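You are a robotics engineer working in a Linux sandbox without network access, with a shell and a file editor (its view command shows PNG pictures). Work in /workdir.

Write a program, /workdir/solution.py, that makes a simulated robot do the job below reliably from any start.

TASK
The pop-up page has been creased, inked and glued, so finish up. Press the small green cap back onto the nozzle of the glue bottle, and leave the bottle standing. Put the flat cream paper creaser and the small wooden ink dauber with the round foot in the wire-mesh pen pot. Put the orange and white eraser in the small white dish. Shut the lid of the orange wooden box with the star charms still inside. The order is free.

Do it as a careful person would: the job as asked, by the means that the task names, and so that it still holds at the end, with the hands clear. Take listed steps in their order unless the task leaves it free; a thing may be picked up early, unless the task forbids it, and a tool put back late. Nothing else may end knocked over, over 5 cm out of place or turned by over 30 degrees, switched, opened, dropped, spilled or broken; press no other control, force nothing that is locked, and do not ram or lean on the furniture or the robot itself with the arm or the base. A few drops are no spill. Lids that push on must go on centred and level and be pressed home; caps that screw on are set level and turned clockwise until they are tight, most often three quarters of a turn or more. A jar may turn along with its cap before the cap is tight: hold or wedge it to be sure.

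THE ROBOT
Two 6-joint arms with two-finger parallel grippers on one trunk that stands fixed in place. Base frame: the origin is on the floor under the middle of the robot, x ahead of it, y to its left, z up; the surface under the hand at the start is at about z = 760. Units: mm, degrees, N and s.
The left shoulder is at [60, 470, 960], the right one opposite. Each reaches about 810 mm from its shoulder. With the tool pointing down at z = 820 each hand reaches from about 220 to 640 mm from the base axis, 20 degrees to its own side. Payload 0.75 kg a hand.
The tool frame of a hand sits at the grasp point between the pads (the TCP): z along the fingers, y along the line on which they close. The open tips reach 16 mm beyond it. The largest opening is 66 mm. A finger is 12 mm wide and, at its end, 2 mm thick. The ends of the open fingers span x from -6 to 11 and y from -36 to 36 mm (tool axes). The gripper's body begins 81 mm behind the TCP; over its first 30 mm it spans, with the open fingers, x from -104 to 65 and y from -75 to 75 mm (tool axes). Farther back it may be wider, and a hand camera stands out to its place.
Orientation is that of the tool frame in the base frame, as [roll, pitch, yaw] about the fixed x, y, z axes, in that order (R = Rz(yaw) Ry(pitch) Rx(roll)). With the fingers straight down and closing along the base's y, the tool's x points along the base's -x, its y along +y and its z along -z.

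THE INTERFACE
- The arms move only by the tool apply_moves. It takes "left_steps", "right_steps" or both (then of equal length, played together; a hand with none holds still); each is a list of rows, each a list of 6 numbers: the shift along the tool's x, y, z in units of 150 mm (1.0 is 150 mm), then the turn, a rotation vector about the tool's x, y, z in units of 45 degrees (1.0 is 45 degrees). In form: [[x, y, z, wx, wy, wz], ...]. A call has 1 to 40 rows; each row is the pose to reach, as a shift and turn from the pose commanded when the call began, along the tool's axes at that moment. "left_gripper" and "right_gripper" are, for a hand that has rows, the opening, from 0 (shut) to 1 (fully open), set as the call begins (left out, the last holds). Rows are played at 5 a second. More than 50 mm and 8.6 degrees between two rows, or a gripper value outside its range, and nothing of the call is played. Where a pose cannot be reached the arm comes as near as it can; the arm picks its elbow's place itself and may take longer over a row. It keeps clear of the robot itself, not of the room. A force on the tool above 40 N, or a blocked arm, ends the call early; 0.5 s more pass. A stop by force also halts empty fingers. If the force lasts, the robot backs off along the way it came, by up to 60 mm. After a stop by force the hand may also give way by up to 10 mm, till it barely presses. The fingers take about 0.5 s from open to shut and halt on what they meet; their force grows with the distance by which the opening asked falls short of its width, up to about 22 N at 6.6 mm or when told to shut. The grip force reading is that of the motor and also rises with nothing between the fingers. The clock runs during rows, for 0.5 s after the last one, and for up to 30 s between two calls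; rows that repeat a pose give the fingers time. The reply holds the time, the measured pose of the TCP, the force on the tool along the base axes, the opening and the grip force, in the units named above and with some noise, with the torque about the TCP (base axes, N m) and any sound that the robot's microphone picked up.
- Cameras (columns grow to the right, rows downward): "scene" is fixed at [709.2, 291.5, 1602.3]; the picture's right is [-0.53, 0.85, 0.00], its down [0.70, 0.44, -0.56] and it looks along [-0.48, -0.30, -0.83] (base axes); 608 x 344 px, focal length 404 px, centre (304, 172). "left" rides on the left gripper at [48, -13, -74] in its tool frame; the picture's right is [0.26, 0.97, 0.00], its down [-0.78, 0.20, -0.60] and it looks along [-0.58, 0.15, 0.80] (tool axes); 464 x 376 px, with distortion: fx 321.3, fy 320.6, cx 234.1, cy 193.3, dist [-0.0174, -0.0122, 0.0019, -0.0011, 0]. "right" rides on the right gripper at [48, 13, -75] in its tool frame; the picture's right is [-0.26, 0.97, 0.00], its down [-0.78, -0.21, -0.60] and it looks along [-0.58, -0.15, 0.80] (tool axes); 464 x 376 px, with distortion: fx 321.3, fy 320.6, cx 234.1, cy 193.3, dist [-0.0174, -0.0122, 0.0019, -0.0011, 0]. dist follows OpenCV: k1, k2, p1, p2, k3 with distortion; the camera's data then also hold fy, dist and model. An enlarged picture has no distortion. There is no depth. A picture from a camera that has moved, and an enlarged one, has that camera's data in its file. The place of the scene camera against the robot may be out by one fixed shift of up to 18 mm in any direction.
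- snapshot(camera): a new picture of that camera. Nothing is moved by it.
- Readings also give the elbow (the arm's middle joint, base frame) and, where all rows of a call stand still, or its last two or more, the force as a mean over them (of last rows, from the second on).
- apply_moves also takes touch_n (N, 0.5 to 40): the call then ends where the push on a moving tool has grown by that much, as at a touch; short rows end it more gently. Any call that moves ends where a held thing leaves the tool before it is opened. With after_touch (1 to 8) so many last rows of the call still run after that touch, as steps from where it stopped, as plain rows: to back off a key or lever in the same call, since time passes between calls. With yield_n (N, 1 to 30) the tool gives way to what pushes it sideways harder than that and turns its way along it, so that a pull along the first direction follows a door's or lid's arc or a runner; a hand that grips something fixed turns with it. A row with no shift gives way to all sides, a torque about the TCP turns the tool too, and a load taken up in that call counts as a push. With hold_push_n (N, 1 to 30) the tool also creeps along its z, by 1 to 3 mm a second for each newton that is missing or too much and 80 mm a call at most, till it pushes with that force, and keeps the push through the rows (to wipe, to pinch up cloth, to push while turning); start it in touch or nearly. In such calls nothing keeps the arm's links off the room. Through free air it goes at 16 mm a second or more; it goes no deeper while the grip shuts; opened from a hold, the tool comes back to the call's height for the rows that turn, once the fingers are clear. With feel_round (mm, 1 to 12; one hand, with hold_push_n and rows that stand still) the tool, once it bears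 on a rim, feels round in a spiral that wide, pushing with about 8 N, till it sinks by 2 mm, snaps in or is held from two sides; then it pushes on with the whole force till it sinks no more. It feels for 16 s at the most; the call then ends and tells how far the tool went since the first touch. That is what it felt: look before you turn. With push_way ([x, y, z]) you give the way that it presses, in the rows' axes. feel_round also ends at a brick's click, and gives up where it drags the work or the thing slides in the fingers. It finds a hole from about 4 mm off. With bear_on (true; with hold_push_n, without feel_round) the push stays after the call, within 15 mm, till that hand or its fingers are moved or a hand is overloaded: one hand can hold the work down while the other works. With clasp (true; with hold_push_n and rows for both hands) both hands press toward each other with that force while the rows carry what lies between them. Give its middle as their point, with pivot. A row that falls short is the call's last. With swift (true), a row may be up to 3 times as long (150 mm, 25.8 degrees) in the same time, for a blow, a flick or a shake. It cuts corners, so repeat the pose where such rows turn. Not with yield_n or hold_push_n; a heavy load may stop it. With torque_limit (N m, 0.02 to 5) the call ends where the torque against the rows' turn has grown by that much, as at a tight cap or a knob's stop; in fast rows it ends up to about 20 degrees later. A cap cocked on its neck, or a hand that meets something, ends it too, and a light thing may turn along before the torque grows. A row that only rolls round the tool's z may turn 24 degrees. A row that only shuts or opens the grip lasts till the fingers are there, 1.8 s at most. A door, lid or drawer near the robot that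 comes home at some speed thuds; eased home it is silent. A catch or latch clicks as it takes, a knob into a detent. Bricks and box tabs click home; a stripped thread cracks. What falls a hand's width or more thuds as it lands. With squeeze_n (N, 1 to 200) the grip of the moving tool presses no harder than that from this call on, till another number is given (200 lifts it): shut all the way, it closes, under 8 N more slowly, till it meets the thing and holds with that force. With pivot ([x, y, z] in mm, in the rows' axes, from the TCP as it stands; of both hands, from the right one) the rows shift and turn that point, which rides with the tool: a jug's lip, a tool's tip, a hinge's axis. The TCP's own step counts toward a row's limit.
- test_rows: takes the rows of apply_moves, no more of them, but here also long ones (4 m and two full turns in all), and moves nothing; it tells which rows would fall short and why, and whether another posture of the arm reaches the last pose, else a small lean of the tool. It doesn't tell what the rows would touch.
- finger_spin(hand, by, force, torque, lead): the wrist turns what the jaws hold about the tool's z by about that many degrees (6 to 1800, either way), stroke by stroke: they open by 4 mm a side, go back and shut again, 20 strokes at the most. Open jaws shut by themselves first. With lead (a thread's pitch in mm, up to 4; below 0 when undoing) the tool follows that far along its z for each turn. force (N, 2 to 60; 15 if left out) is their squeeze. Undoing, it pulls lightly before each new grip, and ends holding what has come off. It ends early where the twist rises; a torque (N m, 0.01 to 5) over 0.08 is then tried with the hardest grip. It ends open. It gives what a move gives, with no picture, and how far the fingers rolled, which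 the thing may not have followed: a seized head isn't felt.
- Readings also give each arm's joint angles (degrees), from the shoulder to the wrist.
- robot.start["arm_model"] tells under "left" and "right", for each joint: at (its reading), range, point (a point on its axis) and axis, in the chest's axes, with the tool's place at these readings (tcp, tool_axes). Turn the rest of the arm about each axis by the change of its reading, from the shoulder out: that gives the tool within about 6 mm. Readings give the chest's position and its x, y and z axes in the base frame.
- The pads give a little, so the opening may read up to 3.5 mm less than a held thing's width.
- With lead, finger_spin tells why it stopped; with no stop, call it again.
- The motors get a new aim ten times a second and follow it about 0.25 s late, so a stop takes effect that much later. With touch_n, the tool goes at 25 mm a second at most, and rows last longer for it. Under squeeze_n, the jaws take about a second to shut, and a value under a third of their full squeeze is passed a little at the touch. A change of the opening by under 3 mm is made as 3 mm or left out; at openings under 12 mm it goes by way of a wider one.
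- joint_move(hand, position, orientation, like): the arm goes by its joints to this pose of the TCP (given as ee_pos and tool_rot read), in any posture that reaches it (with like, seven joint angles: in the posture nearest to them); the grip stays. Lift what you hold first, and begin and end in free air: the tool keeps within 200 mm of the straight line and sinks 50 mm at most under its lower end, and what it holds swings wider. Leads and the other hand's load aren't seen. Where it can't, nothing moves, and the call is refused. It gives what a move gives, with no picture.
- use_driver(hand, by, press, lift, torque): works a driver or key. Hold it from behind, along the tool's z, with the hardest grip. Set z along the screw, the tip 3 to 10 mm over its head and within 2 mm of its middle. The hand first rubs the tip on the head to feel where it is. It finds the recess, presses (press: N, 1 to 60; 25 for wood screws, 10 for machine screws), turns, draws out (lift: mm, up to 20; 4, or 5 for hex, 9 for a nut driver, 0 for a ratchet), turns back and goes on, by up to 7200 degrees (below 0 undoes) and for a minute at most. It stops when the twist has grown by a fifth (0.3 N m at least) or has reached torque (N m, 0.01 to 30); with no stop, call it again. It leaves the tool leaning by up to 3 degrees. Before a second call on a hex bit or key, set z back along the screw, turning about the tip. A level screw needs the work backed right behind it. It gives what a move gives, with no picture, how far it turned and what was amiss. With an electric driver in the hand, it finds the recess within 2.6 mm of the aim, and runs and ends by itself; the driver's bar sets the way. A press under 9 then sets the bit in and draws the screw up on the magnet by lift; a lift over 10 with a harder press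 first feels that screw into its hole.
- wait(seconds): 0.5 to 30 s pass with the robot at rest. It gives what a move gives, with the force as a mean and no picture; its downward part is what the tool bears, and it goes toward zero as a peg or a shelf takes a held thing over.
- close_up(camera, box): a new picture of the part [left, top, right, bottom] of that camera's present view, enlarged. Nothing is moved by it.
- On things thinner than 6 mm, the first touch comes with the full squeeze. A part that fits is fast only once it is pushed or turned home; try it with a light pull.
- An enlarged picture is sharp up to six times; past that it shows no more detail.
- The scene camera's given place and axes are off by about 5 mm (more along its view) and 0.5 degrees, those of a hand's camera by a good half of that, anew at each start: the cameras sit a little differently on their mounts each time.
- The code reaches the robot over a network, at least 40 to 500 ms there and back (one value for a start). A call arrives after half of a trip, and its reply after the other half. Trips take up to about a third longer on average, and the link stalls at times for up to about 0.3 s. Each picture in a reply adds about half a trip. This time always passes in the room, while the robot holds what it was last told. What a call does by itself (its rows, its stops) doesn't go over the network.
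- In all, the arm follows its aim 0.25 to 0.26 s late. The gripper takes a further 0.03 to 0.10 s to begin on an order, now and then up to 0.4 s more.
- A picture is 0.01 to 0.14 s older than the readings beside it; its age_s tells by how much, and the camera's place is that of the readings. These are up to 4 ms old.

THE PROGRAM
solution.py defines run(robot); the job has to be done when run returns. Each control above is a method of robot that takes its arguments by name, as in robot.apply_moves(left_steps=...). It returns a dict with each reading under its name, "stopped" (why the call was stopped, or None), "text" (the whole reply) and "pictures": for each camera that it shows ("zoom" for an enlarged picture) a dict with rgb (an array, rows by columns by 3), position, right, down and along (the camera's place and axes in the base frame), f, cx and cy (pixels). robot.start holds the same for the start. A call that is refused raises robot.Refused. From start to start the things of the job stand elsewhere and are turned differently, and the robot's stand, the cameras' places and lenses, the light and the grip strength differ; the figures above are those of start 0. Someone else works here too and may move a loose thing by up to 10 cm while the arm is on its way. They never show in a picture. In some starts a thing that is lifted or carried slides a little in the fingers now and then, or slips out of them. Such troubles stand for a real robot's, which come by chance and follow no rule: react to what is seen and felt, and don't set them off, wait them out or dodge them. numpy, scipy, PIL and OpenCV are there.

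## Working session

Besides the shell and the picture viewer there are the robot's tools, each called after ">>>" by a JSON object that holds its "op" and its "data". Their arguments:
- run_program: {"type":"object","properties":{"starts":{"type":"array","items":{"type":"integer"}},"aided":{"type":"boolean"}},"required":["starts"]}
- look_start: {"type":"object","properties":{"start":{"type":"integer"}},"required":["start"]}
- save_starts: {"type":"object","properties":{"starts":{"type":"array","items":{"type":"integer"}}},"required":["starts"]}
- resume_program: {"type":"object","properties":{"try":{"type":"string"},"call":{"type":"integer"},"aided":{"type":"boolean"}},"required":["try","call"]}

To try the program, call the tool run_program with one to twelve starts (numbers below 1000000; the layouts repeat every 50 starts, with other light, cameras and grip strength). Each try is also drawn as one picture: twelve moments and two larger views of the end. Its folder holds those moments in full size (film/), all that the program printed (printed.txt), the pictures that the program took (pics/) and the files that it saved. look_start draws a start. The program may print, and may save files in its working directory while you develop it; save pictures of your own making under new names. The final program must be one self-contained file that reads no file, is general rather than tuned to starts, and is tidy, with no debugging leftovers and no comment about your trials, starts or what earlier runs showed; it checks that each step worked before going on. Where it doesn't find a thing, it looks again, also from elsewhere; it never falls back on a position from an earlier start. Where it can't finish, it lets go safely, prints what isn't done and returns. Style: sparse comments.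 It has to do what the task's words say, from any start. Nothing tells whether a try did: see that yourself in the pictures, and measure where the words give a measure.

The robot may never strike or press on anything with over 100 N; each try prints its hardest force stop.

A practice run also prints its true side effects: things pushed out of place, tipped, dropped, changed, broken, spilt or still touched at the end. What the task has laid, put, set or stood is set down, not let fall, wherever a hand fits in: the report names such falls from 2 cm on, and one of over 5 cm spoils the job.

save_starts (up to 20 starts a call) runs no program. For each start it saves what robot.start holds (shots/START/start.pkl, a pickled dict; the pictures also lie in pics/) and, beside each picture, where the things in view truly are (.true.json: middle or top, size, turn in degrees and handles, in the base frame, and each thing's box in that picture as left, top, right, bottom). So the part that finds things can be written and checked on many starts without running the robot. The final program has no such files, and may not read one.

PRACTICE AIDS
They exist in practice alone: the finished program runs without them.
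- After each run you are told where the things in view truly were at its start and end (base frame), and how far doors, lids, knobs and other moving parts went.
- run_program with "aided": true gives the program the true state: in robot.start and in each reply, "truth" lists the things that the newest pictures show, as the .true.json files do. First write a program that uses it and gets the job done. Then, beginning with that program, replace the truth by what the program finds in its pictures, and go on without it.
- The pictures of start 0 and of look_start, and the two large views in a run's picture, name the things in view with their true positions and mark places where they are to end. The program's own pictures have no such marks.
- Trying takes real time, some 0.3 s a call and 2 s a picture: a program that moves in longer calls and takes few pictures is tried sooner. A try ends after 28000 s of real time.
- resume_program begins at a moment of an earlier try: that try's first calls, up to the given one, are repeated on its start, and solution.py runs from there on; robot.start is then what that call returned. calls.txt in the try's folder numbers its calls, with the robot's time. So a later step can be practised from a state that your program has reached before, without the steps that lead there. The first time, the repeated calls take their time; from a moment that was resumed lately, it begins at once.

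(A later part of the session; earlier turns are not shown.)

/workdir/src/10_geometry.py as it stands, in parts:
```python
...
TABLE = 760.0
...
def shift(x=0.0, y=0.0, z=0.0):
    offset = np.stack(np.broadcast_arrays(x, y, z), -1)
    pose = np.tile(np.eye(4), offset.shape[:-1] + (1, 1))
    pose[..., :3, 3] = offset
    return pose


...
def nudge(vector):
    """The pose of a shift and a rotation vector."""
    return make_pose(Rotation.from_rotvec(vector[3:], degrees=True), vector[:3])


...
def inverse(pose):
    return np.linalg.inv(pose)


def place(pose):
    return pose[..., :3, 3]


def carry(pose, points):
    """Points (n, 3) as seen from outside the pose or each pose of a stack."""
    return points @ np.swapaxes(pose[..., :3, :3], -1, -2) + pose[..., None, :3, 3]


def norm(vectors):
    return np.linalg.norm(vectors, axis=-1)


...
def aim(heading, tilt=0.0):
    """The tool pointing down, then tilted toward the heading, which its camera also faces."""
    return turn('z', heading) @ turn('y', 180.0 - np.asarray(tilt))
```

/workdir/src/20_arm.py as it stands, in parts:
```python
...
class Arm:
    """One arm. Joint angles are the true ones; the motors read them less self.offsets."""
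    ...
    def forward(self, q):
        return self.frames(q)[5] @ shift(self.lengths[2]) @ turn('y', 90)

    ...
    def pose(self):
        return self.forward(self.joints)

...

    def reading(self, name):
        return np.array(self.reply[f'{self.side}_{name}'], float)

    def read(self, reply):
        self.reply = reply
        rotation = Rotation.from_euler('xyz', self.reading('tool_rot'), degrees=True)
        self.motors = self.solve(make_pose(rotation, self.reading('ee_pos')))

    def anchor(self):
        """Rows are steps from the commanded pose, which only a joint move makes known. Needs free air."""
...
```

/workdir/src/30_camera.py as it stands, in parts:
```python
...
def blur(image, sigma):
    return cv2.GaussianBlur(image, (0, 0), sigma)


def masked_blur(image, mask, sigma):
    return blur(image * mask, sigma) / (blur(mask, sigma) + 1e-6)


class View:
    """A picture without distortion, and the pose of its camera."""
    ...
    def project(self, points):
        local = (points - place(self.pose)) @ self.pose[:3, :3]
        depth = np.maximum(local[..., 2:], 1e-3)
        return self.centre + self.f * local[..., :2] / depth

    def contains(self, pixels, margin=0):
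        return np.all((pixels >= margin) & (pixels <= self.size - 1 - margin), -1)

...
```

>>> {"op": "run_program", "data": {"starts": [4,5,6,7,8,9,10,11], "aided": true}}

```text
start 4: the program ran to its end; ended at 121 s after 60 calls; force stops 0; side effects: none; picture: runs/012_start4/film.png
truly, at the start (base frame, mm): eraser middle [295.0, -124.0, 766.0], turned -173.0 degrees; trinket dish middle [323.0, 27.0, 773.0], turned -175.0 degrees; glue bottle middle [462.0, -125.0, 845.0], turned -30.0 degrees; ink dauber middle [413.0, 314.0, 795.0], turned -38.0 degrees; pen pot middle [434.0, 185.0, 809.0], turned 111.0 degrees; trinket box lid middle [480.0, -230.0, 821.0], turned to 110.0 degrees (shut 0.0, open 110.0); bone folder middle [306.0, 245.0, 763.0], turned -88.0 degrees; wooden trinket box middle [430.0, -230.0, 774.0], turned -90.0 degrees; star charm middle [422.0, -202.0, 765.0], turned -81.0 degrees; star charm middle [439.0, -231.0, 765.0], turned -61.0 degrees; star charm middle [423.0, -260.0, 765.0], turned -41.0 degrees; kelp sticker middle [543.0, -154.0, 774.0], its own corners [[529.0, -125.0, 774.0], [529.0, -182.0, 774.0], [557.0, -182.0, 774.0], [557.0, -125.0, 774.0]], 100% lying open; glue cap middle [450.0, -30.0, 771.0], turned -90.0 degrees; fair winds sticker middle [576.0, -154.0, 774.0], its own corners [[564.0, -125.0, 774.0], [564.0, -182.0, 774.0], [588.0, -182.0, 774.0], [588.0, -125.0, 774.0]], 100% lying open; sailing boat chipboard shape middle [548.0, 33.0, 775.0], turned -90.0 degrees; starfish sticker middle [571.0, -92.0, 774.0], its own corners [[551.0, -66.0, 774.0], [551.0, -118.0, 774.0], [601.0, -118.0, 774.0], [601.0, -66.0, 774.0]], 100% lying open
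truly, at the end (base frame, mm): eraser middle [295.0, -124.0, 766.0], turned -173.0 degrees; trinket dish middle [323.0, 27.0, 773.0], turned -175.0 degrees; glue bottle middle [462.0, -125.0, 845.0], turned -30.0 degrees; ink dauber middle [413.0, 314.0, 795.0], turned -38.0 degrees; pen pot middle [434.0, 185.0, 809.0], turned 111.0 degrees; trinket box lid middle [480.0, -230.0, 821.0], turned to 110.0 degrees (shut 0.0, open 110.0); bone folder middle [306.0, 245.0, 763.0], turned -88.0 degrees; star charm middle [423.0, -260.0, 765.0], turned -41.0 degrees; wooden trinket box middle [430.0, -230.0, 774.0], turned -90.0 degrees; star charm middle [439.0, -231.0, 765.0], turned -61.0 degrees; stapler arm middle [677.0, -535.0, 792.0], turned to -0.0 degrees (shut 0.0, open 7.0); stapler middle [680.0, -535.0, 774.0], turned -90.0 degrees; kelp sticker middle [543.0, -154.0, 774.0], its own corners [[529.0, -125.0, 774.0], [529.0, -182.0, 774.0], [557.0, -182.0, 774.0], [557.0, -125.0, 774.0]], 100% lying open; fair winds sticker middle [576.0, -154.0, 774.0], its own corners [[564.0, -125.0, 774.0], [564.0, -182.0, 774.0], [588.0, -182.0, 774.0], [588.0, -125.0, 774.0]], 100% lying open; herring sticker middle [620.0, -155.0, 774.0], its own corners [[596.0, -127.0, 774.0], [596.0, -183.0, 774.0], [644.0, -183.0, 774.0], [644.0, -127.0, 774.0]], 100% lying open; anchor sticker middle [675.0, -156.0, 774.0], its own corners [[651.0, -139.0, 774.0], [651.0, -172.0, 774.0], [699.0, -172.0, 774.0], [699.0, -139.0, 774.0]], 100% lying open
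truly, parts that move: trinket box lid turns from 0 (shut) to 110 (open) degrees: 110 at the start, 110 to 110 on the way, 110 at the end; journal cover turns from 0 (shut) to 190 (open) degrees: -0 at the start, -0 to -0 on the way, -0 at the end; first journal insert turns from 0 (shut) to 180 (open) degrees: -0 at the start, -0 to -0 on the way, -0 at the end; second journal insert turns from 0 (shut) to 175 (open) degrees: -0 at the start, -0 to -0 on the way, -0 at the end; third journal insert turns from 0 (shut) to 160 (open) degrees: -0 at the start, -0 to -0 on the way, -0 at the end; stapler arm turns from 0 (shut) to 7 (open) degrees: -0 at the start, -0 to -0 on the way, -0 at the end
[0.9] [ 458.8 -440.2  775.8] [-12.8  -0.8  15.3]

start 5: the program ran to its end; ended at 105 s after 58 calls; force stops 0; side effects: none; picture: runs/012_start5/film.png
truly, at the start (base frame, mm): eraser middle [443.0, -75.0, 766.0], turned 173.0 degrees; trinket dish middle [302.0, 5.0, 773.0], turned 108.0 degrees; glue bottle middle [473.0, -137.0, 845.0], turned 159.0 degrees; ink dauber middle [323.0, 154.0, 795.0], turned -17.0 degrees; pen pot middle [436.0, 127.0, 809.0], turned 6.0 degrees; trinket box lid middle [480.0, -230.0, 821.0], turned to 110.0 degrees (shut 0.0, open 110.0); bone folder middle [287.0, 252.0, 763.0], turned 12.0 degrees; star charm middle [422.0, -202.0, 765.0], turned -81.0 degrees; wooden trinket box middle [430.0, -230.0, 774.0], turned -90.0 degrees; star charm middle [439.0, -231.0, 765.0], turned -61.0 degrees; star charm middle [423.0, -260.0, 765.0], turned -41.0 degrees; glue cap middle [450.0, -30.0, 771.0], turned -90.0 degrees; kelp sticker middle [543.0, -154.0, 774.0], its own corners [[529.0, -125.0, 774.0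], [529.0, -182.0, 774.0], [557.0, -182.0, 774.0], [557.0, -125.0, 774.0]], 100% lying open; fair winds sticker middle [576.0, -154.0, 774.0], its own corners [[564.0, -125.0, 774.0], [564.0, -182.0, 774.0], [588.0, -182.0, 774.0], [588.0, -125.0, 774.0]], 100% lying open; starfish sticker middle [571.0, -92.0, 774.0], its own corners [[551.0, -66.0, 774.0], [551.0, -118.0, 774.0], [601.0, -118.0, 774.0], [601.0, -66.0, 774.0]], 100% lying open; kelp chipboard shape middle [550.0, -11.0, 775.0], turned -90.0 degrees
truly, at the end (base frame, mm): eraser middle [443.0, -75.0, 766.0], turned 173.0 degrees; trinket dish middle [302.0, 5.0, 773.0], turned 108.0 degrees; glue bottle middle [473.0, -137.0, 845.0], turned 159.0 degrees; ink dauber middle [323.0, 154.0, 795.0], turned -17.0 degrees; pen pot middle [436.0, 127.0, 809.0], turned 6.0 degrees; trinket box lid middle [480.0, -230.0, 821.0], turned to 110.0 degrees (shut 0.0, open 110.0); bone folder middle [287.0, 252.0, 763.0], turned 12.0 degrees; star charm middle [423.0, -260.0, 765.0], turned -41.0 degrees; wooden trinket box middle [430.0, -230.0, 774.0], turned -90.0 degrees; star charm middle [439.0, -231.0, 765.0], turned -61.0 degrees; stapler arm middle [677.0, -535.0, 792.0], turned to -0.0 degrees (shut 0.0, open 7.0); stapler middle [680.0, -535.0, 774.0], turned -90.0 degrees; kelp sticker middle [543.0, -154.0, 774.0], its own corners [[529.0, -125.0, 774.0], [529.0, -182.0, 774.0], [557.0, -182.0, 774.0], [557.0, -125.0, 774.0]], 100% lying open; fair winds sticker middle [576.0, -154.0, 774.0], its own corners [[564.0, -125.0, 774.0], [564.0, -182.0, 774.0], [588.0, -182.0, 774.0], [588.0, -125.0, 774.0]], 100% lying open; herring sticker middle [620.0, -155.0, 774.0], its own corners [[596.0,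 -127.0, 774.0], [596.0, -183.0, 774.0], [644.0, -183.0, 774.0], [644.0, -127.0, 774.0]], 100% lying open; starfish sticker middle [571.0, -92.0, 774.0], its own corners [[551.0, -66.0, 774.0], [551.0, -118.0, 774.0], [601.0, -118.0, 774.0], [601.0, -66.0, 774.0]], 100% lying open
truly, parts that move: trinket box lid turns from 0 (shut) to 110 (open) degrees: 110 at the start, 110 to 110 on the way, 110 at the end; journal cover turns from 0 (shut) to 190 (open) degrees: -0 at the start, -0 to -0 on the way, -0 at the end; first journal insert turns from 0 (shut) to 180 (open) degrees: -0 at the start, -0 to -0 on the way, -0 at the end; second journal insert turns from 0 (shut) to 175 (open) degrees: -0 at the start, -0 to -0 on the way, -0 at the end; third journal insert turns from 0 (shut) to 160 (open) degrees: -0 at the start, -0 to -0 on the way, -0 at the end; stapler arm turns from 0 (shut) to 7 (open) degrees: -0 at the start, -0 to -0 on the way, -0 at the end
[0.6] [ 460.3 -440.7  775.8] [ 0.  -0.7 13.4]

start 6: the program ran to its end; ended at 93 s after 58 calls; force stops 0; side effects: none; picture: runs/012_start6/film.png
truly, at the start (base frame, mm): eraser middle [330.0, -155.0, 766.0], turned -148.0 degrees; trinket dish middle [359.0, 30.0, 773.0], turned 179.0 degrees; glue bottle middle [492.0, -126.0, 845.0], turned -161.0 degrees; ink dauber middle [374.0, 175.0, 795.0], turned 86.0 degrees; pen pot middle [488.0, 48.0, 809.0], turned -98.0 degrees; trinket box lid middle [530.0, -230.0, 821.0], turned to 110.0 degrees (shut 0.0, open 110.0); bone folder middle [295.0, 224.0, 763.0], turned 83.0 degrees; star charm middle [472.0, -202.0, 765.0], turned -81.0 degrees; wooden trinket box middle [480.0, -230.0, 774.0], turned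 -90.0 degrees; star charm middle [489.0, -231.0, 765.0], turned -61.0 degrees; star charm middle [473.0, -260.0, 765.0], turned -41.0 degrees; glue cap middle [500.0, -30.0, 771.0], turned -90.0 degrees; kelp sticker middle [593.0, -154.0, 774.0], its own corners [[579.0, -125.0, 774.0], [579.0, -182.0, 774.0], [607.0, -182.0, 774.0], [607.0, -125.0, 774.0]], 100% lying open; fair winds sticker middle [626.0, -154.0, 774.0], its own corners [[614.0, -125.0, 774.0], [614.0, -182.0, 774.0], [638.0, -182.0, 774.0], [638.0, -125.0, 774.0]], 100% lying open; starfish sticker middle [621.0, -92.0, 774.0], its own corners [[601.0, -66.0, 774.0], [601.0, -118.0, 774.0], [651.0, -118.0, 774.0], [651.0, -66.0, 774.0]], 100% lying open; kelp chipboard shape middle [600.0, -11.0, 775.0], turned -90.0 degrees
truly, at the end (base frame, mm): eraser middle [330.0, -155.0, 766.0], turned -148.0 degrees; trinket dish middle [359.0, 30.0, 773.0], turned 179.0 degrees; glue bottle middle [492.0, -126.0, 845.0], turned -161.0 degrees; ink dauber middle [374.0, 175.0, 795.0], turned 86.0 degrees; pen pot middle [488.0, 48.0, 809.0], turned -98.0 degrees; trinket box lid middle [530.0, -230.0, 821.0], turned to 110.0 degrees (shut 0.0, open 110.0); bone folder middle [295.0, 224.0, 763.0], turned 83.0 degrees; star charm middle [473.0, -260.0, 765.0], turned -41.0 degrees; wooden trinket box middle [480.0, -230.0, 774.0], turned -90.0 degrees; star charm middle [489.0, -231.0, 765.0], turned -61.0 degrees; stapler arm middle [727.0, -535.0, 792.0], turned to -0.0 degrees (shut 0.0, open 7.0); stapler middle [730.0, -535.0, 774.0], turned -90.0 degrees; kelp sticker middle [593.0, -154.0, 774.0], its own corners [[579.0, -125.0, 774.0], [579.0, -182.0, 774.0], [607.0, -182.0, 774.0], [607.0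, -125.0, 774.0]], 100% lying open; fair winds sticker middle [626.0, -154.0, 774.0], its own corners [[614.0, -125.0, 774.0], [614.0, -182.0, 774.0], [638.0, -182.0, 774.0], [638.0, -125.0, 774.0]], 100% lying open; herring sticker middle [670.0, -155.0, 774.0], its own corners [[646.0, -127.0, 774.0], [646.0, -183.0, 774.0], [694.0, -183.0, 774.0], [694.0, -127.0, 774.0]], 100% lying open; embossing folder middle [735.0, -712.0, 801.0], turned to -0.0 degrees (shut 0.0, open 125.0)
truly, parts that move: trinket box lid turns from 0 (shut) to 110 (open) degrees: 110 at the start, 110 to 110 on the way, 110 at the end; journal cover turns from 0 (shut) to 190 (open) degrees: -0 at the start, -0 to -0 on the way, -0 at the end; first journal insert turns from 0 (shut) to 180 (open) degrees: -0 at the start, -0 to -0 on the way, -0 at the end; second journal insert turns from 0 (shut) to 175 (open) degrees: -0 at the start, -0 to -0 on the way, -0 at the end; third journal insert turns from 0 (shut) to 160 (open) degrees: -0 at the start, -0 to -0 on the way, -0 at the end; stapler arm turns from 0 (shut) to 7 (open) degrees: -0 at the start, -0 to -0 on the way, -0 at the end; embossing folder turns from 0 (shut) to 125 (open) degrees: -0 at the start, -0 to -0 on the way, -0 at the end
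[1.2] [ 460.9 -439.3  775.7] [ 0.5  0.5 16.4]

start 7: the program ran to its end; ended at 104 s after 59 calls; force stops 0; side effects: none; picture: runs/012_start7/film.png
truly, at the start (base frame, mm): eraser middle [398.0, -253.0, 766.0], turned -131.0 degrees; trinket dish middle [326.0, -31.0, 773.0], turned 13.0 degrees; glue bottle middle [507.0, -87.0, 845.0], turned 86.0 degrees; ink dauber middle [472.0, 236.0, 795.0], turned 19.0 degrees; pen pot middle [505.0, 80.0, 809.0], turned -90.0 degrees; trinket box lid middle [530.0, -230.0, 821.0], turned to 110.0 degrees (shut 0.0, open 110.0); bone folder middle [318.0, 207.0, 763.0], turned -121.0 degrees; glue cap middle [500.0, -30.0, 771.0], turned -90.0 degrees; star charm middle [472.0, -202.0, 765.0], turned -81.0 degrees; wooden trinket box middle [480.0, -230.0, 774.0], turned -90.0 degrees; star charm middle [473.0, -260.0, 765.0], turned -41.0 degrees; star charm middle [489.0, -231.0, 765.0], turned -61.0 degrees; sailing boat chipboard shape middle [598.0, 33.0, 775.0], turned -90.0 degrees; kelp chipboard shape middle [600.0, -11.0, 775.0], turned -90.0 degrees; seahorse chipboard shape middle [610.0, 99.0, 775.0], turned -90.0 degrees; lighthouse chipboard shape middle [612.0, 70.0, 775.0], turned -90.0 degrees
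truly, at the end (base frame, mm): eraser middle [398.0, -253.0, 766.0], turned -131.0 degrees; trinket dish middle [326.0, -31.0, 773.0], turned 13.0 degrees; glue bottle middle [507.0, -87.0, 845.0], turned 86.0 degrees; ink dauber middle [472.0, 236.0, 795.0], turned 19.0 degrees; pen pot middle [505.0, 80.0, 809.0], turned -90.0 degrees; trinket box lid middle [530.0, -230.0, 821.0], turned to 110.0 degrees (shut 0.0, open 110.0); bone folder middle [318.0, 207.0, 763.0], turned -121.0 degrees; star charm middle [473.0, -260.0, 765.0], turned -41.0 degrees; wooden trinket box middle [480.0, -230.0, 774.0], turned -90.0 degrees; star charm middle [489.0, -231.0, 765.0], turned -61.0 degrees; stapler arm middle [727.0, -535.0, 792.0], turned to -0.0 degrees (shut 0.0, open 7.0); stapler middle [730.0, -535.0, 774.0], turned -90.0 degrees; kelp sticker middle [593.0, -154.0, 774.0], its own corners [[579.0, -125.0, 774.0], [579.0, -182.0, 774.0], [607.0, -182.0, 774.0], [607.0, -125.0, 774.0]], 100% lying open; fair winds sticker middle [626.0, -154.0, 774.0], its own corners [[614.0, -125.0, 774.0], [614.0, -182.0, 774.0], [638.0, -182.0, 774.0], [638.0, -125.0, 774.0]], 100% lying open; herring sticker middle [670.0, -155.0, 774.0], its own corners [[646.0, -127.0, 774.0], [646.0, -183.0, 774.0], [694.0, -183.0, 774.0], [694.0, -127.0, 774.0]], 100% lying open; embossing folder middle [735.0, -712.0, 801.0], turned to -0.0 degrees (shut 0.0, open 125.0)
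truly, parts that move: trinket box lid turns from 0 (shut) to 110 (open) degrees: 110 at the start, 110 to 110 on the way, 110 at the end; journal cover turns from 0 (shut) to 190 (open) degrees: -0 at the start, -0 to -0 on the way, -0 at the end; first journal insert turns from 0 (shut) to 180 (open) degrees: -0 at the start, -0 to -0 on the way, -0 at the end; second journal insert turns from 0 (shut) to 175 (open) degrees: -0 at the start, -0 to -0 on the way, -0 at the end; third journal insert turns from 0 (shut) to 160 (open) degrees: -0 at the start, -0 to -0 on the way, -0 at the end; stapler arm turns from 0 (shut) to 7 (open) degrees: -0 at the start, -0 to -0 on the way, -0 at the end; embossing folder turns from 0 (shut) to 125 (open) degrees: -0 at the start, -0 to -0 on the way, -0 at the end
[1.] [ 458.4 -440.5  775.6] [-3.7 -1.5 16.4]

start 8: the program ran to its end; ended at 105 s after 57 calls; force stops 0; side effects: none; picture: runs/012_start8/film.png
truly, at the start (base frame, mm): eraser middle [351.0, -230.0, 766.0], turned -131.0 degrees; trinket dish middle [277.0, -118.0, 773.0], turned 177.0 degrees; glue bottle middle [395.0, -119.0, 845.0], turned 29.0 degrees; ink dauber middle [391.0, 194.0, 795.0], turned 92.0 degrees; pen pot middle [431.0, -17.0, 809.0], turned -177.0 degrees; trinket box lid middle [480.0, -280.0, 821.0], turned to 110.0 degrees (shut 0.0, open 110.0); bone folder middle [309.0, 51.0, 763.0], turned 178.0 degrees; star charm middle [423.0, -310.0, 765.0], turned -41.0 degrees; wooden trinket box middle [430.0, -280.0, 774.0], turned -90.0 degrees; glue cap middle [450.0, -80.0, 771.0], turned -90.0 degrees; star charm middle [439.0, -281.0, 765.0], turned -61.0 degrees; star charm middle [422.0, -252.0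, 765.0], turned -81.0 degrees; sailing boat chipboard shape middle [548.0, -17.0, 775.0], turned -90.0 degrees; kelp sticker middle [543.0, -204.0, 774.0], its own corners [[529.0, -175.0, 774.0], [529.0, -232.0, 774.0], [557.0, -232.0, 774.0], [557.0, -175.0, 774.0]], 100% lying open; seahorse chipboard shape middle [560.0, 49.0, 775.0], turned -90.0 degrees; lighthouse chipboard shape middle [562.0, 20.0, 775.0], turned -90.0 degrees
truly, at the end (base frame, mm): trinket dish middle [277.0, -118.0, 773.0], turned 177.0 degrees; glue bottle middle [395.0, -119.0, 845.0], turned 29.0 degrees; ink dauber middle [391.0, 194.0, 795.0], turned 92.0 degrees; pen pot middle [431.0, -17.0, 809.0], turned -177.0 degrees; trinket box lid middle [480.0, -280.0, 821.0], turned to 110.0 degrees (shut 0.0, open 110.0); bone folder middle [309.0, 51.0, 763.0], turned 178.0 degrees; star charm middle [423.0, -310.0, 765.0], turned -41.0 degrees; wooden trinket box middle [430.0, -280.0, 774.0], turned -90.0 degrees; star charm middle [439.0, -281.0, 765.0], turned -61.0 degrees; star charm middle [422.0, -252.0, 765.0], turned -81.0 degrees; kelp sticker middle [543.0, -204.0, 774.0], its own corners [[529.0, -175.0, 774.0], [529.0, -232.0, 774.0], [557.0, -232.0, 774.0], [557.0, -175.0, 774.0]], 100% lying open; fair winds sticker middle [576.0, -204.0, 774.0], its own corners [[564.0, -175.0, 774.0], [564.0, -232.0, 774.0], [588.0, -232.0, 774.0], [588.0, -175.0, 774.0]], 100% lying open; stapler middle [680.0, -585.0, 774.0], turned -90.0 degrees; herring sticker middle [620.0, -205.0, 774.0], its own corners [[596.0, -177.0, 774.0], [596.0, -232.0, 774.0], [644.0, -232.0, 774.0], [644.0, -177.0, 774.0]], 100% lying open; starfish sticker middle [571.0, -142.0, 774.0], its own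 corners [[551.0, -116.0, 774.0], [551.0, -168.0, 774.0], [601.0, -168.0, 774.0], [601.0, -116.0, 774.0]], 100% lying open; anchor sticker middle [675.0, -205.0, 774.0], its own corners [[651.0, -189.0, 774.0], [651.0, -222.0, 774.0], [699.0, -222.0, 774.0], [699.0, -189.0, 774.0]], 100% lying open
truly, parts that move: trinket box lid turns from 0 (shut) to 110 (open) degrees: 110 at the start, 110 to 110 on the way, 110 at the end; journal cover turns from 0 (shut) to 190 (open) degrees: -0 at the start, -0 to -0 on the way, -0 at the end; first journal insert turns from 0 (shut) to 180 (open) degrees: -0 at the start, -0 to -0 on the way, -0 at the end; second journal insert turns from 0 (shut) to 175 (open) degrees: -0 at the start, -0 to -0 on the way, -0 at the end; third journal insert turns from 0 (shut) to 160 (open) degrees: -0 at the start, -0 to -0 on the way, -0 at the end; stapler arm turns from 0 (shut) to 7 (open) degrees: -0 at the start, -0 to -0 on the way, -0 at the end
[1.5] [ 459.7 -439.8  775.8] [ 0.2 -1.3 16.3]

start 9: the program ran to its end; ended at 117 s after 60 calls; force stops 0; side effects: none; picture: runs/012_start9/film.png
truly, at the start (base frame, mm): eraser middle [413.0, -114.0, 766.0], turned 91.0 degrees; trinket dish middle [291.0, -107.0, 773.0], turned -143.0 degrees; glue bottle middle [467.0, -140.0, 845.0], turned 73.0 degrees; ink dauber middle [460.0, 325.0, 795.0], turned -102.0 degrees; pen pot middle [436.0, 56.0, 809.0], turned 105.0 degrees; trinket box lid middle [480.0, -230.0, 821.0], turned to 110.0 degrees (shut 0.0, open 110.0); bone folder middle [331.0, 175.0, 763.0], turned -117.0 degrees; star charm middle [422.0, -202.0, 765.0], turned -81.0 degrees; wooden trinket box middle [430.0, -230.0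, 774.0], turned -90.0 degrees; star charm middle [439.0, -231.0, 765.0], turned -61.0 degrees; star charm middle [423.0, -260.0, 765.0], turned -41.0 degrees; glue cap middle [450.0, -30.0, 771.0], turned -90.0 degrees; seahorse chipboard shape middle [560.0, 99.0, 775.0], turned -90.0 degrees; sailing boat chipboard shape middle [548.0, 33.0, 775.0], turned -90.0 degrees; kelp sticker middle [543.0, -154.0, 774.0], its own corners [[529.0, -125.0, 774.0], [529.0, -182.0, 774.0], [557.0, -182.0, 774.0], [557.0, -125.0, 774.0]], 100% lying open; lighthouse chipboard shape middle [562.0, 70.0, 775.0], turned -90.0 degrees
truly, at the end (base frame, mm): eraser middle [413.0, -114.0, 766.0], turned 91.0 degrees; trinket dish middle [291.0, -107.0, 773.0], turned -143.0 degrees; glue bottle middle [467.0, -140.0, 845.0], turned 73.0 degrees; ink dauber middle [460.0, 325.0, 795.0], turned -102.0 degrees; pen pot middle [436.0, 56.0, 809.0], turned 105.0 degrees; trinket box lid middle [480.0, -230.0, 821.0], turned to 110.0 degrees (shut 0.0, open 110.0); bone folder middle [331.0, 175.0, 763.0], turned -117.0 degrees; star charm middle [423.0, -260.0, 765.0], turned -41.0 degrees; wooden trinket box middle [430.0, -230.0, 774.0], turned -90.0 degrees; star charm middle [439.0, -231.0, 765.0], turned -61.0 degrees; stapler arm middle [677.0, -535.0, 792.0], turned to -0.0 degrees (shut 0.0, open 7.0); stapler middle [680.0, -535.0, 774.0], turned -90.0 degrees; kelp sticker middle [543.0, -154.0, 774.0], its own corners [[529.0, -125.0, 774.0], [529.0, -182.0, 774.0], [557.0, -182.0, 774.0], [557.0, -125.0, 774.0]], 100% lying open; fair winds sticker middle [576.0, -154.0, 774.0], its own corners [[564.0, -125.0, 774.0], [564.0, -182.0, 774.0], [588.0, -182.0, 774.0],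 [588.0, -125.0, 774.0]], 100% lying open; herring sticker middle [620.0, -155.0, 774.0], its own corners [[596.0, -127.0, 774.0], [596.0, -183.0, 774.0], [644.0, -183.0, 774.0], [644.0, -127.0, 774.0]], 100% lying open; anchor sticker middle [675.0, -156.0, 774.0], its own corners [[651.0, -139.0, 774.0], [651.0, -172.0, 774.0], [699.0, -172.0, 774.0], [699.0, -139.0, 774.0]], 100% lying open
truly, parts that move: trinket box lid turns from 0 (shut) to 110 (open) degrees: 110 at the start, 110 to 110 on the way, 110 at the end; journal cover turns from 0 (shut) to 190 (open) degrees: -0 at the start, -0 to -0 on the way, -0 at the end; first journal insert turns from 0 (shut) to 180 (open) degrees: -0 at the start, -0 to -0 on the way, -0 at the end; second journal insert turns from 0 (shut) to 175 (open) degrees: -0 at the start, -0 to -0 on the way, -0 at the end; third journal insert turns from 0 (shut) to 160 (open) degrees: -0 at the start, -0 to -0 on the way, -0 at the end; stapler arm turns from 0 (shut) to 7 (open) degrees: -0 at the start, -0 to -0 on the way, -0 at the end
[1.5] [ 459.5 -439.8  775.8] [-6.7  1.2 15.9]

start 10: the program ran to its end; ended at 108 s after 59 calls; force stops 0; side effects: none; picture: runs/012_start10/film.png
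truly, at the start (base frame, mm): eraser middle [305.0, -92.0, 766.0], turned -38.0 degrees; trinket dish middle [293.0, 6.0, 773.0], turned 91.0 degrees; glue bottle middle [445.0, 18.0, 845.0], turned -160.0 degrees; ink dauber middle [474.0, 258.0, 795.0], turned -35.0 degrees; pen pot middle [434.0, 113.0, 809.0], turned -74.0 degrees; trinket box lid middle [480.0, -230.0, 821.0], turned to 110.0 degrees (shut 0.0, open 110.0); bone folder middle [278.0, 244.0, 763.0], turned -123.0 degrees; star charm middle [422.0, -202.0, 765.0], turned -81.0 degrees; wooden trinket box middle [430.0, -230.0, 774.0], turned -90.0 degrees; star charm middle [439.0, -231.0, 765.0], turned -61.0 degrees; star charm middle [423.0, -260.0, 765.0], turned -41.0 degrees; glue cap middle [450.0, -30.0, 771.0], turned -90.0 degrees; kelp sticker middle [543.0, -154.0, 774.0], its own corners [[529.0, -125.0, 774.0], [529.0, -182.0, 774.0], [557.0, -182.0, 774.0], [557.0, -125.0, 774.0]], 100% lying open; seahorse chipboard shape middle [560.0, 99.0, 775.0], turned -90.0 degrees; sailing boat chipboard shape middle [548.0, 33.0, 775.0], turned -90.0 degrees; lighthouse chipboard shape middle [562.0, 70.0, 775.0], turned -90.0 degrees
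truly, at the end (base frame, mm): eraser middle [305.0, -92.0, 766.0], turned -38.0 degrees; trinket dish middle [293.0, 6.0, 773.0], turned 91.0 degrees; glue bottle middle [445.0, 18.0, 845.0], turned -160.0 degrees; ink dauber middle [474.0, 258.0, 795.0], turned -35.0 degrees; pen pot middle [434.0, 113.0, 809.0], turned -74.0 degrees; trinket box lid middle [480.0, -230.0, 821.0], turned to 110.0 degrees (shut 0.0, open 110.0); bone folder middle [278.0, 244.0, 763.0], turned -123.0 degrees; star charm middle [423.0, -260.0, 765.0], turned -41.0 degrees; wooden trinket box middle [430.0, -230.0, 774.0], turned -90.0 degrees; star charm middle [439.0, -231.0, 765.0], turned -61.0 degrees; stapler arm middle [677.0, -535.0, 792.0], turned to -0.0 degrees (shut 0.0, open 7.0); star charm middle [422.0, -202.0, 765.0], turned -81.0 degrees; stapler middle [680.0, -535.0, 774.0], turned -90.0 degrees; kelp sticker middle [543.0, -154.0, 774.0], its own corners [[529.0, -125.0, 774.0], [529.0, -182.0, 774.0], [557.0, -182.0, 774.0], [557.0, -125.0, 774.0]], 100% lying open; fair winds sticker middle [576.0, -154.0, 774.0], its own corners [[564.0, -125.0, 774.0], [564.0, -182.0, 774.0], [588.0, -182.0, 774.0], [588.0, -125.0, 774.0]], 100% lying open; herring sticker middle [620.0, -155.0, 774.0], its own corners [[596.0, -127.0, 774.0], [596.0, -183.0, 774.0], [644.0, -183.0, 774.0], [644.0, -127.0, 774.0]], 100% lying open
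truly, parts that move: trinket box lid turns from 0 (shut) to 110 (open) degrees: 110 at the start, 110 to 110 on the way, 110 at the end; journal cover turns from 0 (shut) to 190 (open) degrees: -0 at the start, -0 to -0 on the way, -0 at the end; first journal insert turns from 0 (shut) to 180 (open) degrees: -0 at the start, -0 to -0 on the way, -0 at the end; second journal insert turns from 0 (shut) to 175 (open) degrees: -0 at the start, -0 to -0 on the way, -0 at the end; third journal insert turns from 0 (shut) to 160 (open) degrees: -0 at the start, -0 to -0 on the way, -0 at the end; stapler arm turns from 0 (shut) to 7 (open) degrees: -0 at the start, -0 to -0 on the way, -0 at the end
[1.7] [ 459.9 -439.8  776.1] [-4.1 -1.4 17.1]

start 11: the program ran to its end; ended at 99 s after 58 calls; force stops 0; side effects: none; picture: runs/012_start11/film.png
truly, at the start (base frame, mm): eraser middle [376.0, -82.0, 766.0], turned -66.0 degrees; trinket dish middle [334.0, 33.0, 773.0], turned 151.0 degrees; glue bottle middle [487.0, -139.0, 845.0], turned -21.0 degrees; ink dauber middle [484.0, 260.0, 795.0], turned 159.0 degrees; pen pot middle [482.0, 66.0, 809.0], turned -5.0 degrees; trinket box lid middle [530.0, -230.0, 821.0], turned to 110.0 degrees (shut 0.0, open 110.0); bone folder middle [341.0, 217.0, 763.0], turned -103.0 degrees; star charm middle [472.0, -202.0, 765.0], turned -81.0 degrees; wooden trinket box middle [480.0, -230.0, 774.0], turned -90.0 degrees; star charm middle [489.0, -231.0, 765.0], turned -61.0 degrees; star charm middle [473.0, -260.0, 765.0], turned -41.0 degrees; glue cap middle [500.0, -30.0, 771.0], turned -90.0 degrees; kelp sticker middle [593.0, -154.0, 774.0], its own corners [[579.0, -125.0,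 774.0], [579.0, -182.0, 774.0], [607.0, -182.0, 774.0], [607.0, -125.0, 774.0]], 100% lying open; starfish sticker middle [621.0, -92.0, 774.0], its own corners [[601.0, -66.0, 774.0], [601.0, -118.0, 774.0], [651.0, -118.0, 774.0], [651.0, -66.0, 774.0]], 100% lying open; fair winds sticker middle [626.0, -154.0, 774.0], its own corners [[614.0, -125.0, 774.0], [614.0, -182.0, 774.0], [638.0, -182.0, 774.0], [638.0, -125.0, 774.0]], 100% lying open; kelp chipboard shape middle [600.0, -11.0, 775.0], turned -90.0 degrees
truly, at the end (base frame, mm): eraser middle [376.0, -82.0, 766.0], turned -66.0 degrees; trinket dish middle [334.0, 33.0, 773.0], turned 151.0 degrees; glue bottle middle [487.0, -139.0, 845.0], turned -21.0 degrees; ink dauber middle [484.0, 260.0, 795.0], turned 159.0 degrees; pen pot middle [482.0, 66.0, 809.0], turned -5.0 degrees; trinket box lid middle [530.0, -230.0, 821.0], turned to 110.0 degrees (shut 0.0, open 110.0); bone folder middle [341.0, 217.0, 763.0], turned -103.0 degrees; star charm middle [473.0, -260.0, 765.0], turned -41.0 degrees; wooden trinket box middle [480.0, -230.0, 774.0], turned -90.0 degrees; star charm middle [489.0, -231.0, 765.0], turned -61.0 degrees; star charm middle [472.0, -202.0, 765.0], turned -81.0 degrees; stapler arm middle [727.0, -535.0, 792.0], turned to -0.0 degrees (shut 0.0, open 7.0); stapler middle [730.0, -535.0, 774.0], turned -90.0 degrees; kelp sticker middle [593.0, -154.0, 774.0], its own corners [[579.0, -125.0, 774.0], [579.0, -182.0, 774.0], [607.0, -182.0, 774.0], [607.0, -125.0, 774.0]], 100% lying open; fair winds sticker middle [626.0, -154.0, 774.0], its own corners [[614.0, -125.0, 774.0], [614.0, -182.0, 774.0], [638.0, -182.0, 774.0], [638.0, -125.0, 774.0]], 100% lying open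; herring sticker middle [670.0, -155.0, 774.0], its own corners [[646.0, -127.0, 774.0], [646.0, -183.0, 774.0], [694.0, -183.0, 774.0], [694.0, -127.0, 774.0]], 100% lying open
truly, parts that move: trinket box lid turns from 0 (shut) to 110 (open) degrees: 110 at the start, 110 to 110 on the way, 110 at the end; journal cover turns from 0 (shut) to 190 (open) degrees: -0 at the start, -0 to -0 on the way, -0 at the end; first journal insert turns from 0 (shut) to 180 (open) degrees: -0 at the start, -0 to -0 on the way, -0 at the end; second journal insert turns from 0 (shut) to 175 (open) degrees: -0 at the start, -0 to -0 on the way, -0 at the end; third journal insert turns from 0 (shut) to 160 (open) degrees: -0 at the start, -0 to -0 on the way, -0 at the end; stapler arm turns from 0 (shut) to 7 (open) degrees: -0 at the start, -0 to -0 on the way, -0 at the end
[1.] [ 459.6 -439.6  776.1] [-0.5 -0.1 17.2]
```

```bash
cd /workdir
cat > src/40_calibration.py <<'E'
# ---------------------------------------------------------------- calibration

MAP_CORNER, MAP_SHAPE = np.array([200, -620]), (420, 1240)
FINGER_CORNER = np.array([9.0, 0.0, 15.5])


def from_above(view, height=TABLE):
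    """The picture laid on a level plane, a millimetre to a pixel, and where that is sharp enough."""
    x, y = np.meshgrid(*(start + np.arange(n, dtype=np.float32) for start, n in zip(MAP_CORNER, MAP_SHAPE)), indexing='ij')
    points = np.dstack([x, y, np.full_like(x, height)])
    pixels, coarseness = view.project(points).astype(np.float32), norm(points - place(view.pose)) / view.f
    valid = view.contains(pixels) & (coarseness < 2)
    image = view.rgb.astype(np.float32)
    if valid.any() and np.median(coarseness[valid]) < 1:
        image = blur(image, 0.5 / np.median(coarseness[valid]))
    return cv2.remap(image, pixels[..., 0], pixels[..., 1], cv2.INTER_LINEAR), valid


def tint(image):
    """Log red over green, log green over blue, log brightness."""
    red, green, blue = np.moveaxis(np.log(image + np.float32(4)), -1, 0)
    return np.stack([red - green, green - blue, (red + green + blue) / 3], -1)


def wood_grain(view):
    """The bare wood's grain from above, without its long streaks, and where there is bare wood."""
    image, valid = from_above(view)
    colour = tint(blur(image, 1.2))
    wood = valid & np.all((colour > [0.03, 0.03, 4.1]) & (colour < [0.45, 0.55, 6]), -1)
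    if wood.any():
        wood &= np.all(np.abs(colour - np.median(colour[wood], 0)) < [0.08, 0.1, 0.3], -1)
    wood = cv2.erode(wood.astype(np.float32), np.ones((5, 5)))
    grain = masked_blur(np.log(image.mean(2) + 10), wood, 0.9)
    grain -= masked_blur(grain, wood, 4)
    grain -= 0.7 * cv2.blur(grain * wood, (25, 1)) / (cv2.blur(wood, (25, 1)) + 1e-6)
    grain /= np.sqrt(masked_blur(grain ** 2, wood, 8) + 4e-6)
    return np.clip(grain, -2.5, 2.5) * wood, wood


def peak_offset(values):
    return 0.5 * (values[2] - values[0]) / (2 * values[1] - values[0] - values[2] + 1e-9)


def match_grain(view, reference, radius):
    """Pairs of table points: where the view puts a patch of wood, and where the reference has it."""
    grain, wood = wood_grain(view)
    tall, wide, pairs = 32, 48, []
    for i, j in itertools.product(range(0, MAP_SHAPE[0] - tall, tall // 2), range(0, MAP_SHAPE[1] - wide, wide // 2)):
        if wood[i:i + tall, j:j + wide].mean() < 0.7:
            continue
        patch, top, left = grain[i:i + tall, j:j + wide], max(i - radius, 0), max(j - radius, 0)
        window = reference[top:i + tall + radius, left:j + wide + radius]
        fit = cv2.matchTemplate(window, patch, cv2.TM_CCORR) / (patch ** 2).sum()
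        k, m = np.unravel_index(fit.argmax(), fit.shape)
        if 0 < k < fit.shape[0] - 1 and 0 < m < fit.shape[1] - 1 and fit[k, m] > 0.25:
            pairs.append([[i, j], [top + k + peak_offset(fit[k - 1:k + 2, m]), left + m + peak_offset(fit[k, m - 1:m + 2])]])
    pairs = np.reshape(pairs, (-1, 2, 2)) + MAP_CORNER + [tall / 2 - 0.5, wide / 2 - 0.5]
    if len(pairs) < 10:
        return None
    agree = cv2.findHomography(pairs[:, 0], pairs[:, 1], cv2.RANSAC, 2.0, maxIters=5000)[1].ravel() > 0
    return np.dstack([pairs, np.full((len(pairs), 2), TABLE)])[agree] if agree.sum() >= 10 else None


def finger_corners(width):
    return FINGER_CORNER + [[0, -width / 2, 0], [0, width / 2, 0]]


def find_finger_corners(view, mount, width):
    """Pixels of the fingertips' corners that are nearest to each other and to the camera."""
    bright = blur(view.rgb.astype(np.float32).mean(2), 1.0)
    dark = cv2.morphologyEx((bright < 0.45 * np.percentile(bright, 70)).astype(np.uint8), cv2.MORPH_OPEN, np.ones((3, 3)))
    _, parts = cv2.connectedComponents(dark)
    tool, found = view.given_pose @ inverse(mount), []
    for corner in finger_corners(width):
        outward = np.array([0.78, -0.6 * np.sign(corner[1]), 0.6])
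        tip, beyond, body = view.project(carry(tool, np.array([corner, corner + outward, corner - 14 * outward])))
        pixels = np.argwhere(dark)[:, ::-1]
        nearest = pixels[norm(pixels - body).argmin()]
        pixels = np.argwhere(parts == parts[nearest[1], nearest[0]])[:, ::-1]
        pixels = pixels[norm(pixels - tip) < 0.14 * view.f]
        found.append(pixels[np.argsort(pixels @ (beyond - tip))[-4:]].mean(0))
    return np.array(found)


def on_plane(pose, rays, height=TABLE):
    directions = rays @ pose[:3, :3].T
    return place(pose) + directions * (height - pose[2, 3]) / directions[:, 2:]


class Calibration:
    """Finds the joints' offsets and the cameras' true places from the wood grain that all cameras see."""

    SCENE_SPREAD = np.repeat([11.0, 0.5], 3)
    ARM_SPREAD = np.r_[[3.0] * 6, [3.0] * 3, [0.3] * 3]
    PICTURE_SPREAD = np.repeat([0.5, 0.1], 3)

    def __init__(self, arms, scene_views, hand_views, fingertips):
        self.arms, self.scene_views, self.hand_views, self.fingertips = arms, scene_views, hand_views, fingertips
        self.given_scene_pose = self.scene_pose = scene_views[0].given_pose
        self.errors = np.zeros(6 + 12 * len(arms))

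    def solve(self):
        for radius in (75, 20, 6, 3):
            reference = np.zeros(MAP_SHAPE, np.float32)
            for view in self.scene_views:
                grain, wood = wood_grain(view)
                reference = np.where(wood > 0, grain, reference)
            links = []
            for view in self.hand_views:
                pairs = match_grain(view, reference, radius)
                if pairs is not None:
                    links.append((view, carry(inverse(view.pose), pairs[:, 0]), carry(inverse(self.scene_pose), pairs[:, 1])))
            if not links:
                break
            self._adjust(links, 1.0 if radius > 10 else 0.35)
        return all(sum(view.arm is arm for view, *_ in links) >= 3 for arm in self.arms)

    def _apply(self, errors):
        self.scene_pose = self.given_scene_pose @ nudge(errors[:6])
        for arm, own in zip(self.arms, errors[6:].reshape(-1, 12)):
            arm.offsets, arm.mount = own[:6], arm.given_mount @ nudge(own[6:])

    def _adjust(self, links, noise):
        shared = len(self.errors)
        spread = np.r_[self.SCENE_SPREAD, np.tile(self.ARM_SPREAD, len(self.arms)), np.tile(self.PICTURE_SPREAD, len(links))]

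        def misfit(errors):
            self._apply(errors[:shared])
            parts = []
            for (view, own_rays, scene_rays), wobble in zip(links, errors[shared:].reshape(-1, 6)):
                seen = on_plane(view.arm.camera_at(view.motors) @ nudge(wobble), own_rays)
                parts.append((seen - on_plane(self.scene_pose, scene_rays))[:, :2].ravel() / noise)
            for view, width, pixels in self.fingertips:
                corners = carry(inverse(view.arm.mount), finger_corners(width))
                parts.append((view.centre + view.f * corners[:, :2] / corners[:, 2:] - pixels).ravel() / 1.5)
            return np.concatenate(parts)

        errors = np.r_[self.errors, np.zeros(6 * len(links))]
        owner = np.repeat(np.arange(len(links)), [2 * len(rays) for _, rays, _ in links])
        for step in range(6):
            now = misfit(errors)
            slopes = np.zeros((len(now), len(errors)))
            for k in range(shared):
                slopes[:, k] = (misfit(errors + 0.01 * np.eye(len(errors))[k]) - now) / 0.01
            for k in range(6):
                all_at_once = np.r_[np.zeros(shared), np.tile(np.eye(6)[k], len(links))]
                slopes[np.arange(len(owner)), shared + 6 * owner + k] = (misfit(errors + 0.01 * all_at_once) - now)[:len(owner)] / 0.01
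            weights = 1 / (1 + (now / max(2, 60 / 3 ** step if noise >= 1 else 0)) ** 2)
            errors -= np.linalg.solve((slopes.T * weights) @ slopes + np.diag(spread ** -2.0),
                                      slopes.T @ (weights * now) + errors / spread ** 2)
        self.errors = errors[:shared]
        self.debug = (now, errors[shared:].reshape(-1, 6), links, np.linalg.inv((slopes.T * weights) @ slopes + np.diag(spread ** -2.0)))
        self._apply(self.errors)
        for view in self.scene_views:
            view.pose = self.scene_pose
        for view in self.hand_views:
            view.pose = view.arm.camera_at(view.motors)


E
python3 - <<'E'
s=open('src/20_arm.py').read()
s=s.replace('''    def reading(self, name):''','''    def camera_at(self, motors):
        return self.forward(motors + self.offsets) @ self.mount

    def reading(self, name):''')
open('src/20_arm.py','w').write(s)
E
cat > dev/load.py <<'E'
import sys,pickle,glob,time,os,types
sys.path.insert(0,'/workdir/dev')
exec(''.join(open(f).read() for f in sorted(glob.glob('/workdir/src/*.py'))))
np.set_printoptions(suppress=True, precision=1, linewidth=190)
LOGS={int(p.split('start')[1].split('/')[0]):p for p in sorted(glob.glob('/workdir/runs/009_*/log.pkl')+glob.glob('/workdir/runs/01[12]_*/log.pkl'))}
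def mkview(d,arm=None):
    v=View.__new__(View); v.__dict__.update(d); v.pose=v.given_pose; v.arm=arm
    if arm: v.motors=arm.solve(v.given_pose@inverse(arm.given_mount))
    return v
def load(s):
    L=pickle.load(open(LOGS[s],'rb')); robot=types.SimpleNamespace(start=L['start'])
    arms=[Arm(robot,k) for k in('left','right')]; A=dict(left=arms[0],right=arms[1],low=arms[1])
    scene=[mkview(d) for d in L['scene']]
    hand=[mkview(d,A[k]) for k,d in L['hand'] if k!='low']; low=[mkview(d,A[k]) for k,d in L['hand'] if k=='low']
    tips=[(mkview(d,A[k]),float(w)) for k,w,d in L['tips']]
    tips=[(v,w,find_finger_corners(v,v.arm.given_mount,w)) for v,w in tips]
    return L,arms,scene,hand,low,tips
E
cat > dev/cal1.py <<'E'
exec(open('/workdir/dev/load.py').read())
for s in map(int,sys.argv[1:]):
    L,arms,scene,hand,low,tips=load(s); t=time.time()
    C=Calibration(arms,scene[1:],hand,tips); ok=C.solve(); now,wob,links,cov=C.debug
    print(s,ok,'%.1fs'%(time.time()-t),'n',[len(l[1]) for l in links],'med',np.median(np.abs(now)).round(2),'tips',now[-8:])
    print('  scene',C.errors[:6],'wob',np.sqrt((wob**2).mean(0)).round(2)*10)
    for k,a in enumerate(arms):
        q=a.solve(shift(420,a.sign*100,800)@aim(-a.sign*30,15)); d=a.forward(q+a.offsets)@inverse(a.forward(q))
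        print('  ',a.side[0],C.errors[6+12*k:18+12*k],'sd',np.sqrt(np.diag(cov))[6+12*k:18+12*k],'dtcp',place(a.forward(q+a.offsets))-place(a.forward(q)))
    print('   touch z',np.array([arms[1].forward(m+arms[1].offsets)[2,3] for m,F in L['touch']]),np.array([arms[1].forward(m)[2,3] for m,F in L['touch']]))
    pickle.dump((C.errors,[(hand.index(v),a,b) for v,a,b in links]),open('/workdir/dev/cal_%d.pkl'%s,'wb'))
E
python3 dev/cal1.py 0 1 3
```

```text
0 True 12.2s n [108, 141, 133, 110, 184, 126, 62, 45, 186, 200, 152, 104, 181, 195, 69, 22] med 0.4 tips [ 0.5  1.2 -0.4 -0.3 -0.3 -1.1 -0.1 -1.3]
  scene [-17.7   3.3  -1.8  -0.4  -0.1  -0.4] wob [3.8 5.9 4.  0.7 0.7 0.8]
   l [ 0.4  0.1 -0.3 -1.8 -2.1  1.8  1.2 -2.2 -0.4 -0.1  0.2 -0. ] sd [0.1 0.1 0.2 0.  0.1 0.3 0.3 0.2 0.4 0.  0.2 0.2] dtcp [ 4.8 -6.8  2.4]
   r [ 2.2  0.6 -0.6 -6.6 -1.2  1.2 -1.   1.5 -6.5 -0.2 -0.  -0. ] sd [0.1 0.1 0.2 0.  0.1 0.3 0.3 0.2 0.4 0.  0.2 0.2] dtcp [ 1.  10.3  0.4]
   touch z [774.2 773.4 773.6] [775.4 775.1 775.1]
1 True 11.5s n [96, 157, 145, 110, 184, 136, 80, 30, 214, 191, 134, 95, 169, 161, 62, 27] med 0.35 tips [-0.2 -0.8  1.1 -0.9  0.  -0.4 -1.2  0.5]
  scene [ 14.4  -9.1 -10.2  -0.   -0.6  -0.1] wob [3.3 4.1 2.8 0.6 0.6 0.3]
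   l [ 0.2 -0.2 -0.3  0.2  2.5  0.5 -1.  -1.8 -1.4  0.1  0.1  0.1] sd [0.1 0.1 0.2 0.  0.1 0.3 0.3 0.2 0.5 0.  0.2 0.2] dtcp [-1.9  6.2  1.8]
   r [ 0.6  0.1 -0.2 -0.5  0.5  0.2  2.2  3.5 -1.5 -0.1  0.2  0.2] sd [0.1 0.1 0.2 0.  0.1 0.3 0.3 0.2 0.4 0.  0.2 0.2] dtcp [-3.2  2.3 -0.3]
   touch z [776.1 775.8 775.8] [776.1 775.9 775.9]
3 True 11.2s n [149, 162, 109, 90, 164, 130, 71, 16, 15, 81, 127, 75, 98, 11, 34, 35] med 0.33 tips [-0.7  0.3 -0.4 -1.  -0.6 -0.6  0.3 -0.3]
  scene [ 9.7 -5.1 -7.7  0.3 -0.6 -0.4] wob [5.5 6.9 4.4 0.9 0.8 0.6]
   l [ 1.4 -0.4  0.8 -2.8  2.9  1.3 -1.6  1.2  1.8 -0.  -0.1 -0.3] sd [0.1 0.1 0.2 0.  0.1 0.3 0.3 0.2 0.4 0.  0.2 0.2] dtcp [-4.9 15.8 -3.6]
   r [-0.7 -1.4  1.7  4.8 -1.4  2.7 -1.1 -2.  -4.8 -0.   0.   0.1] sd [0.1 0.1 0.2 0.1 0.1 0.3 0.3 0.2 0.5 0.1 0.2 0.2] dtcp [-5.3  1.3  5. ]
   touch z [778.8 780.7 780.1] [776.  776.2 776.4]
```

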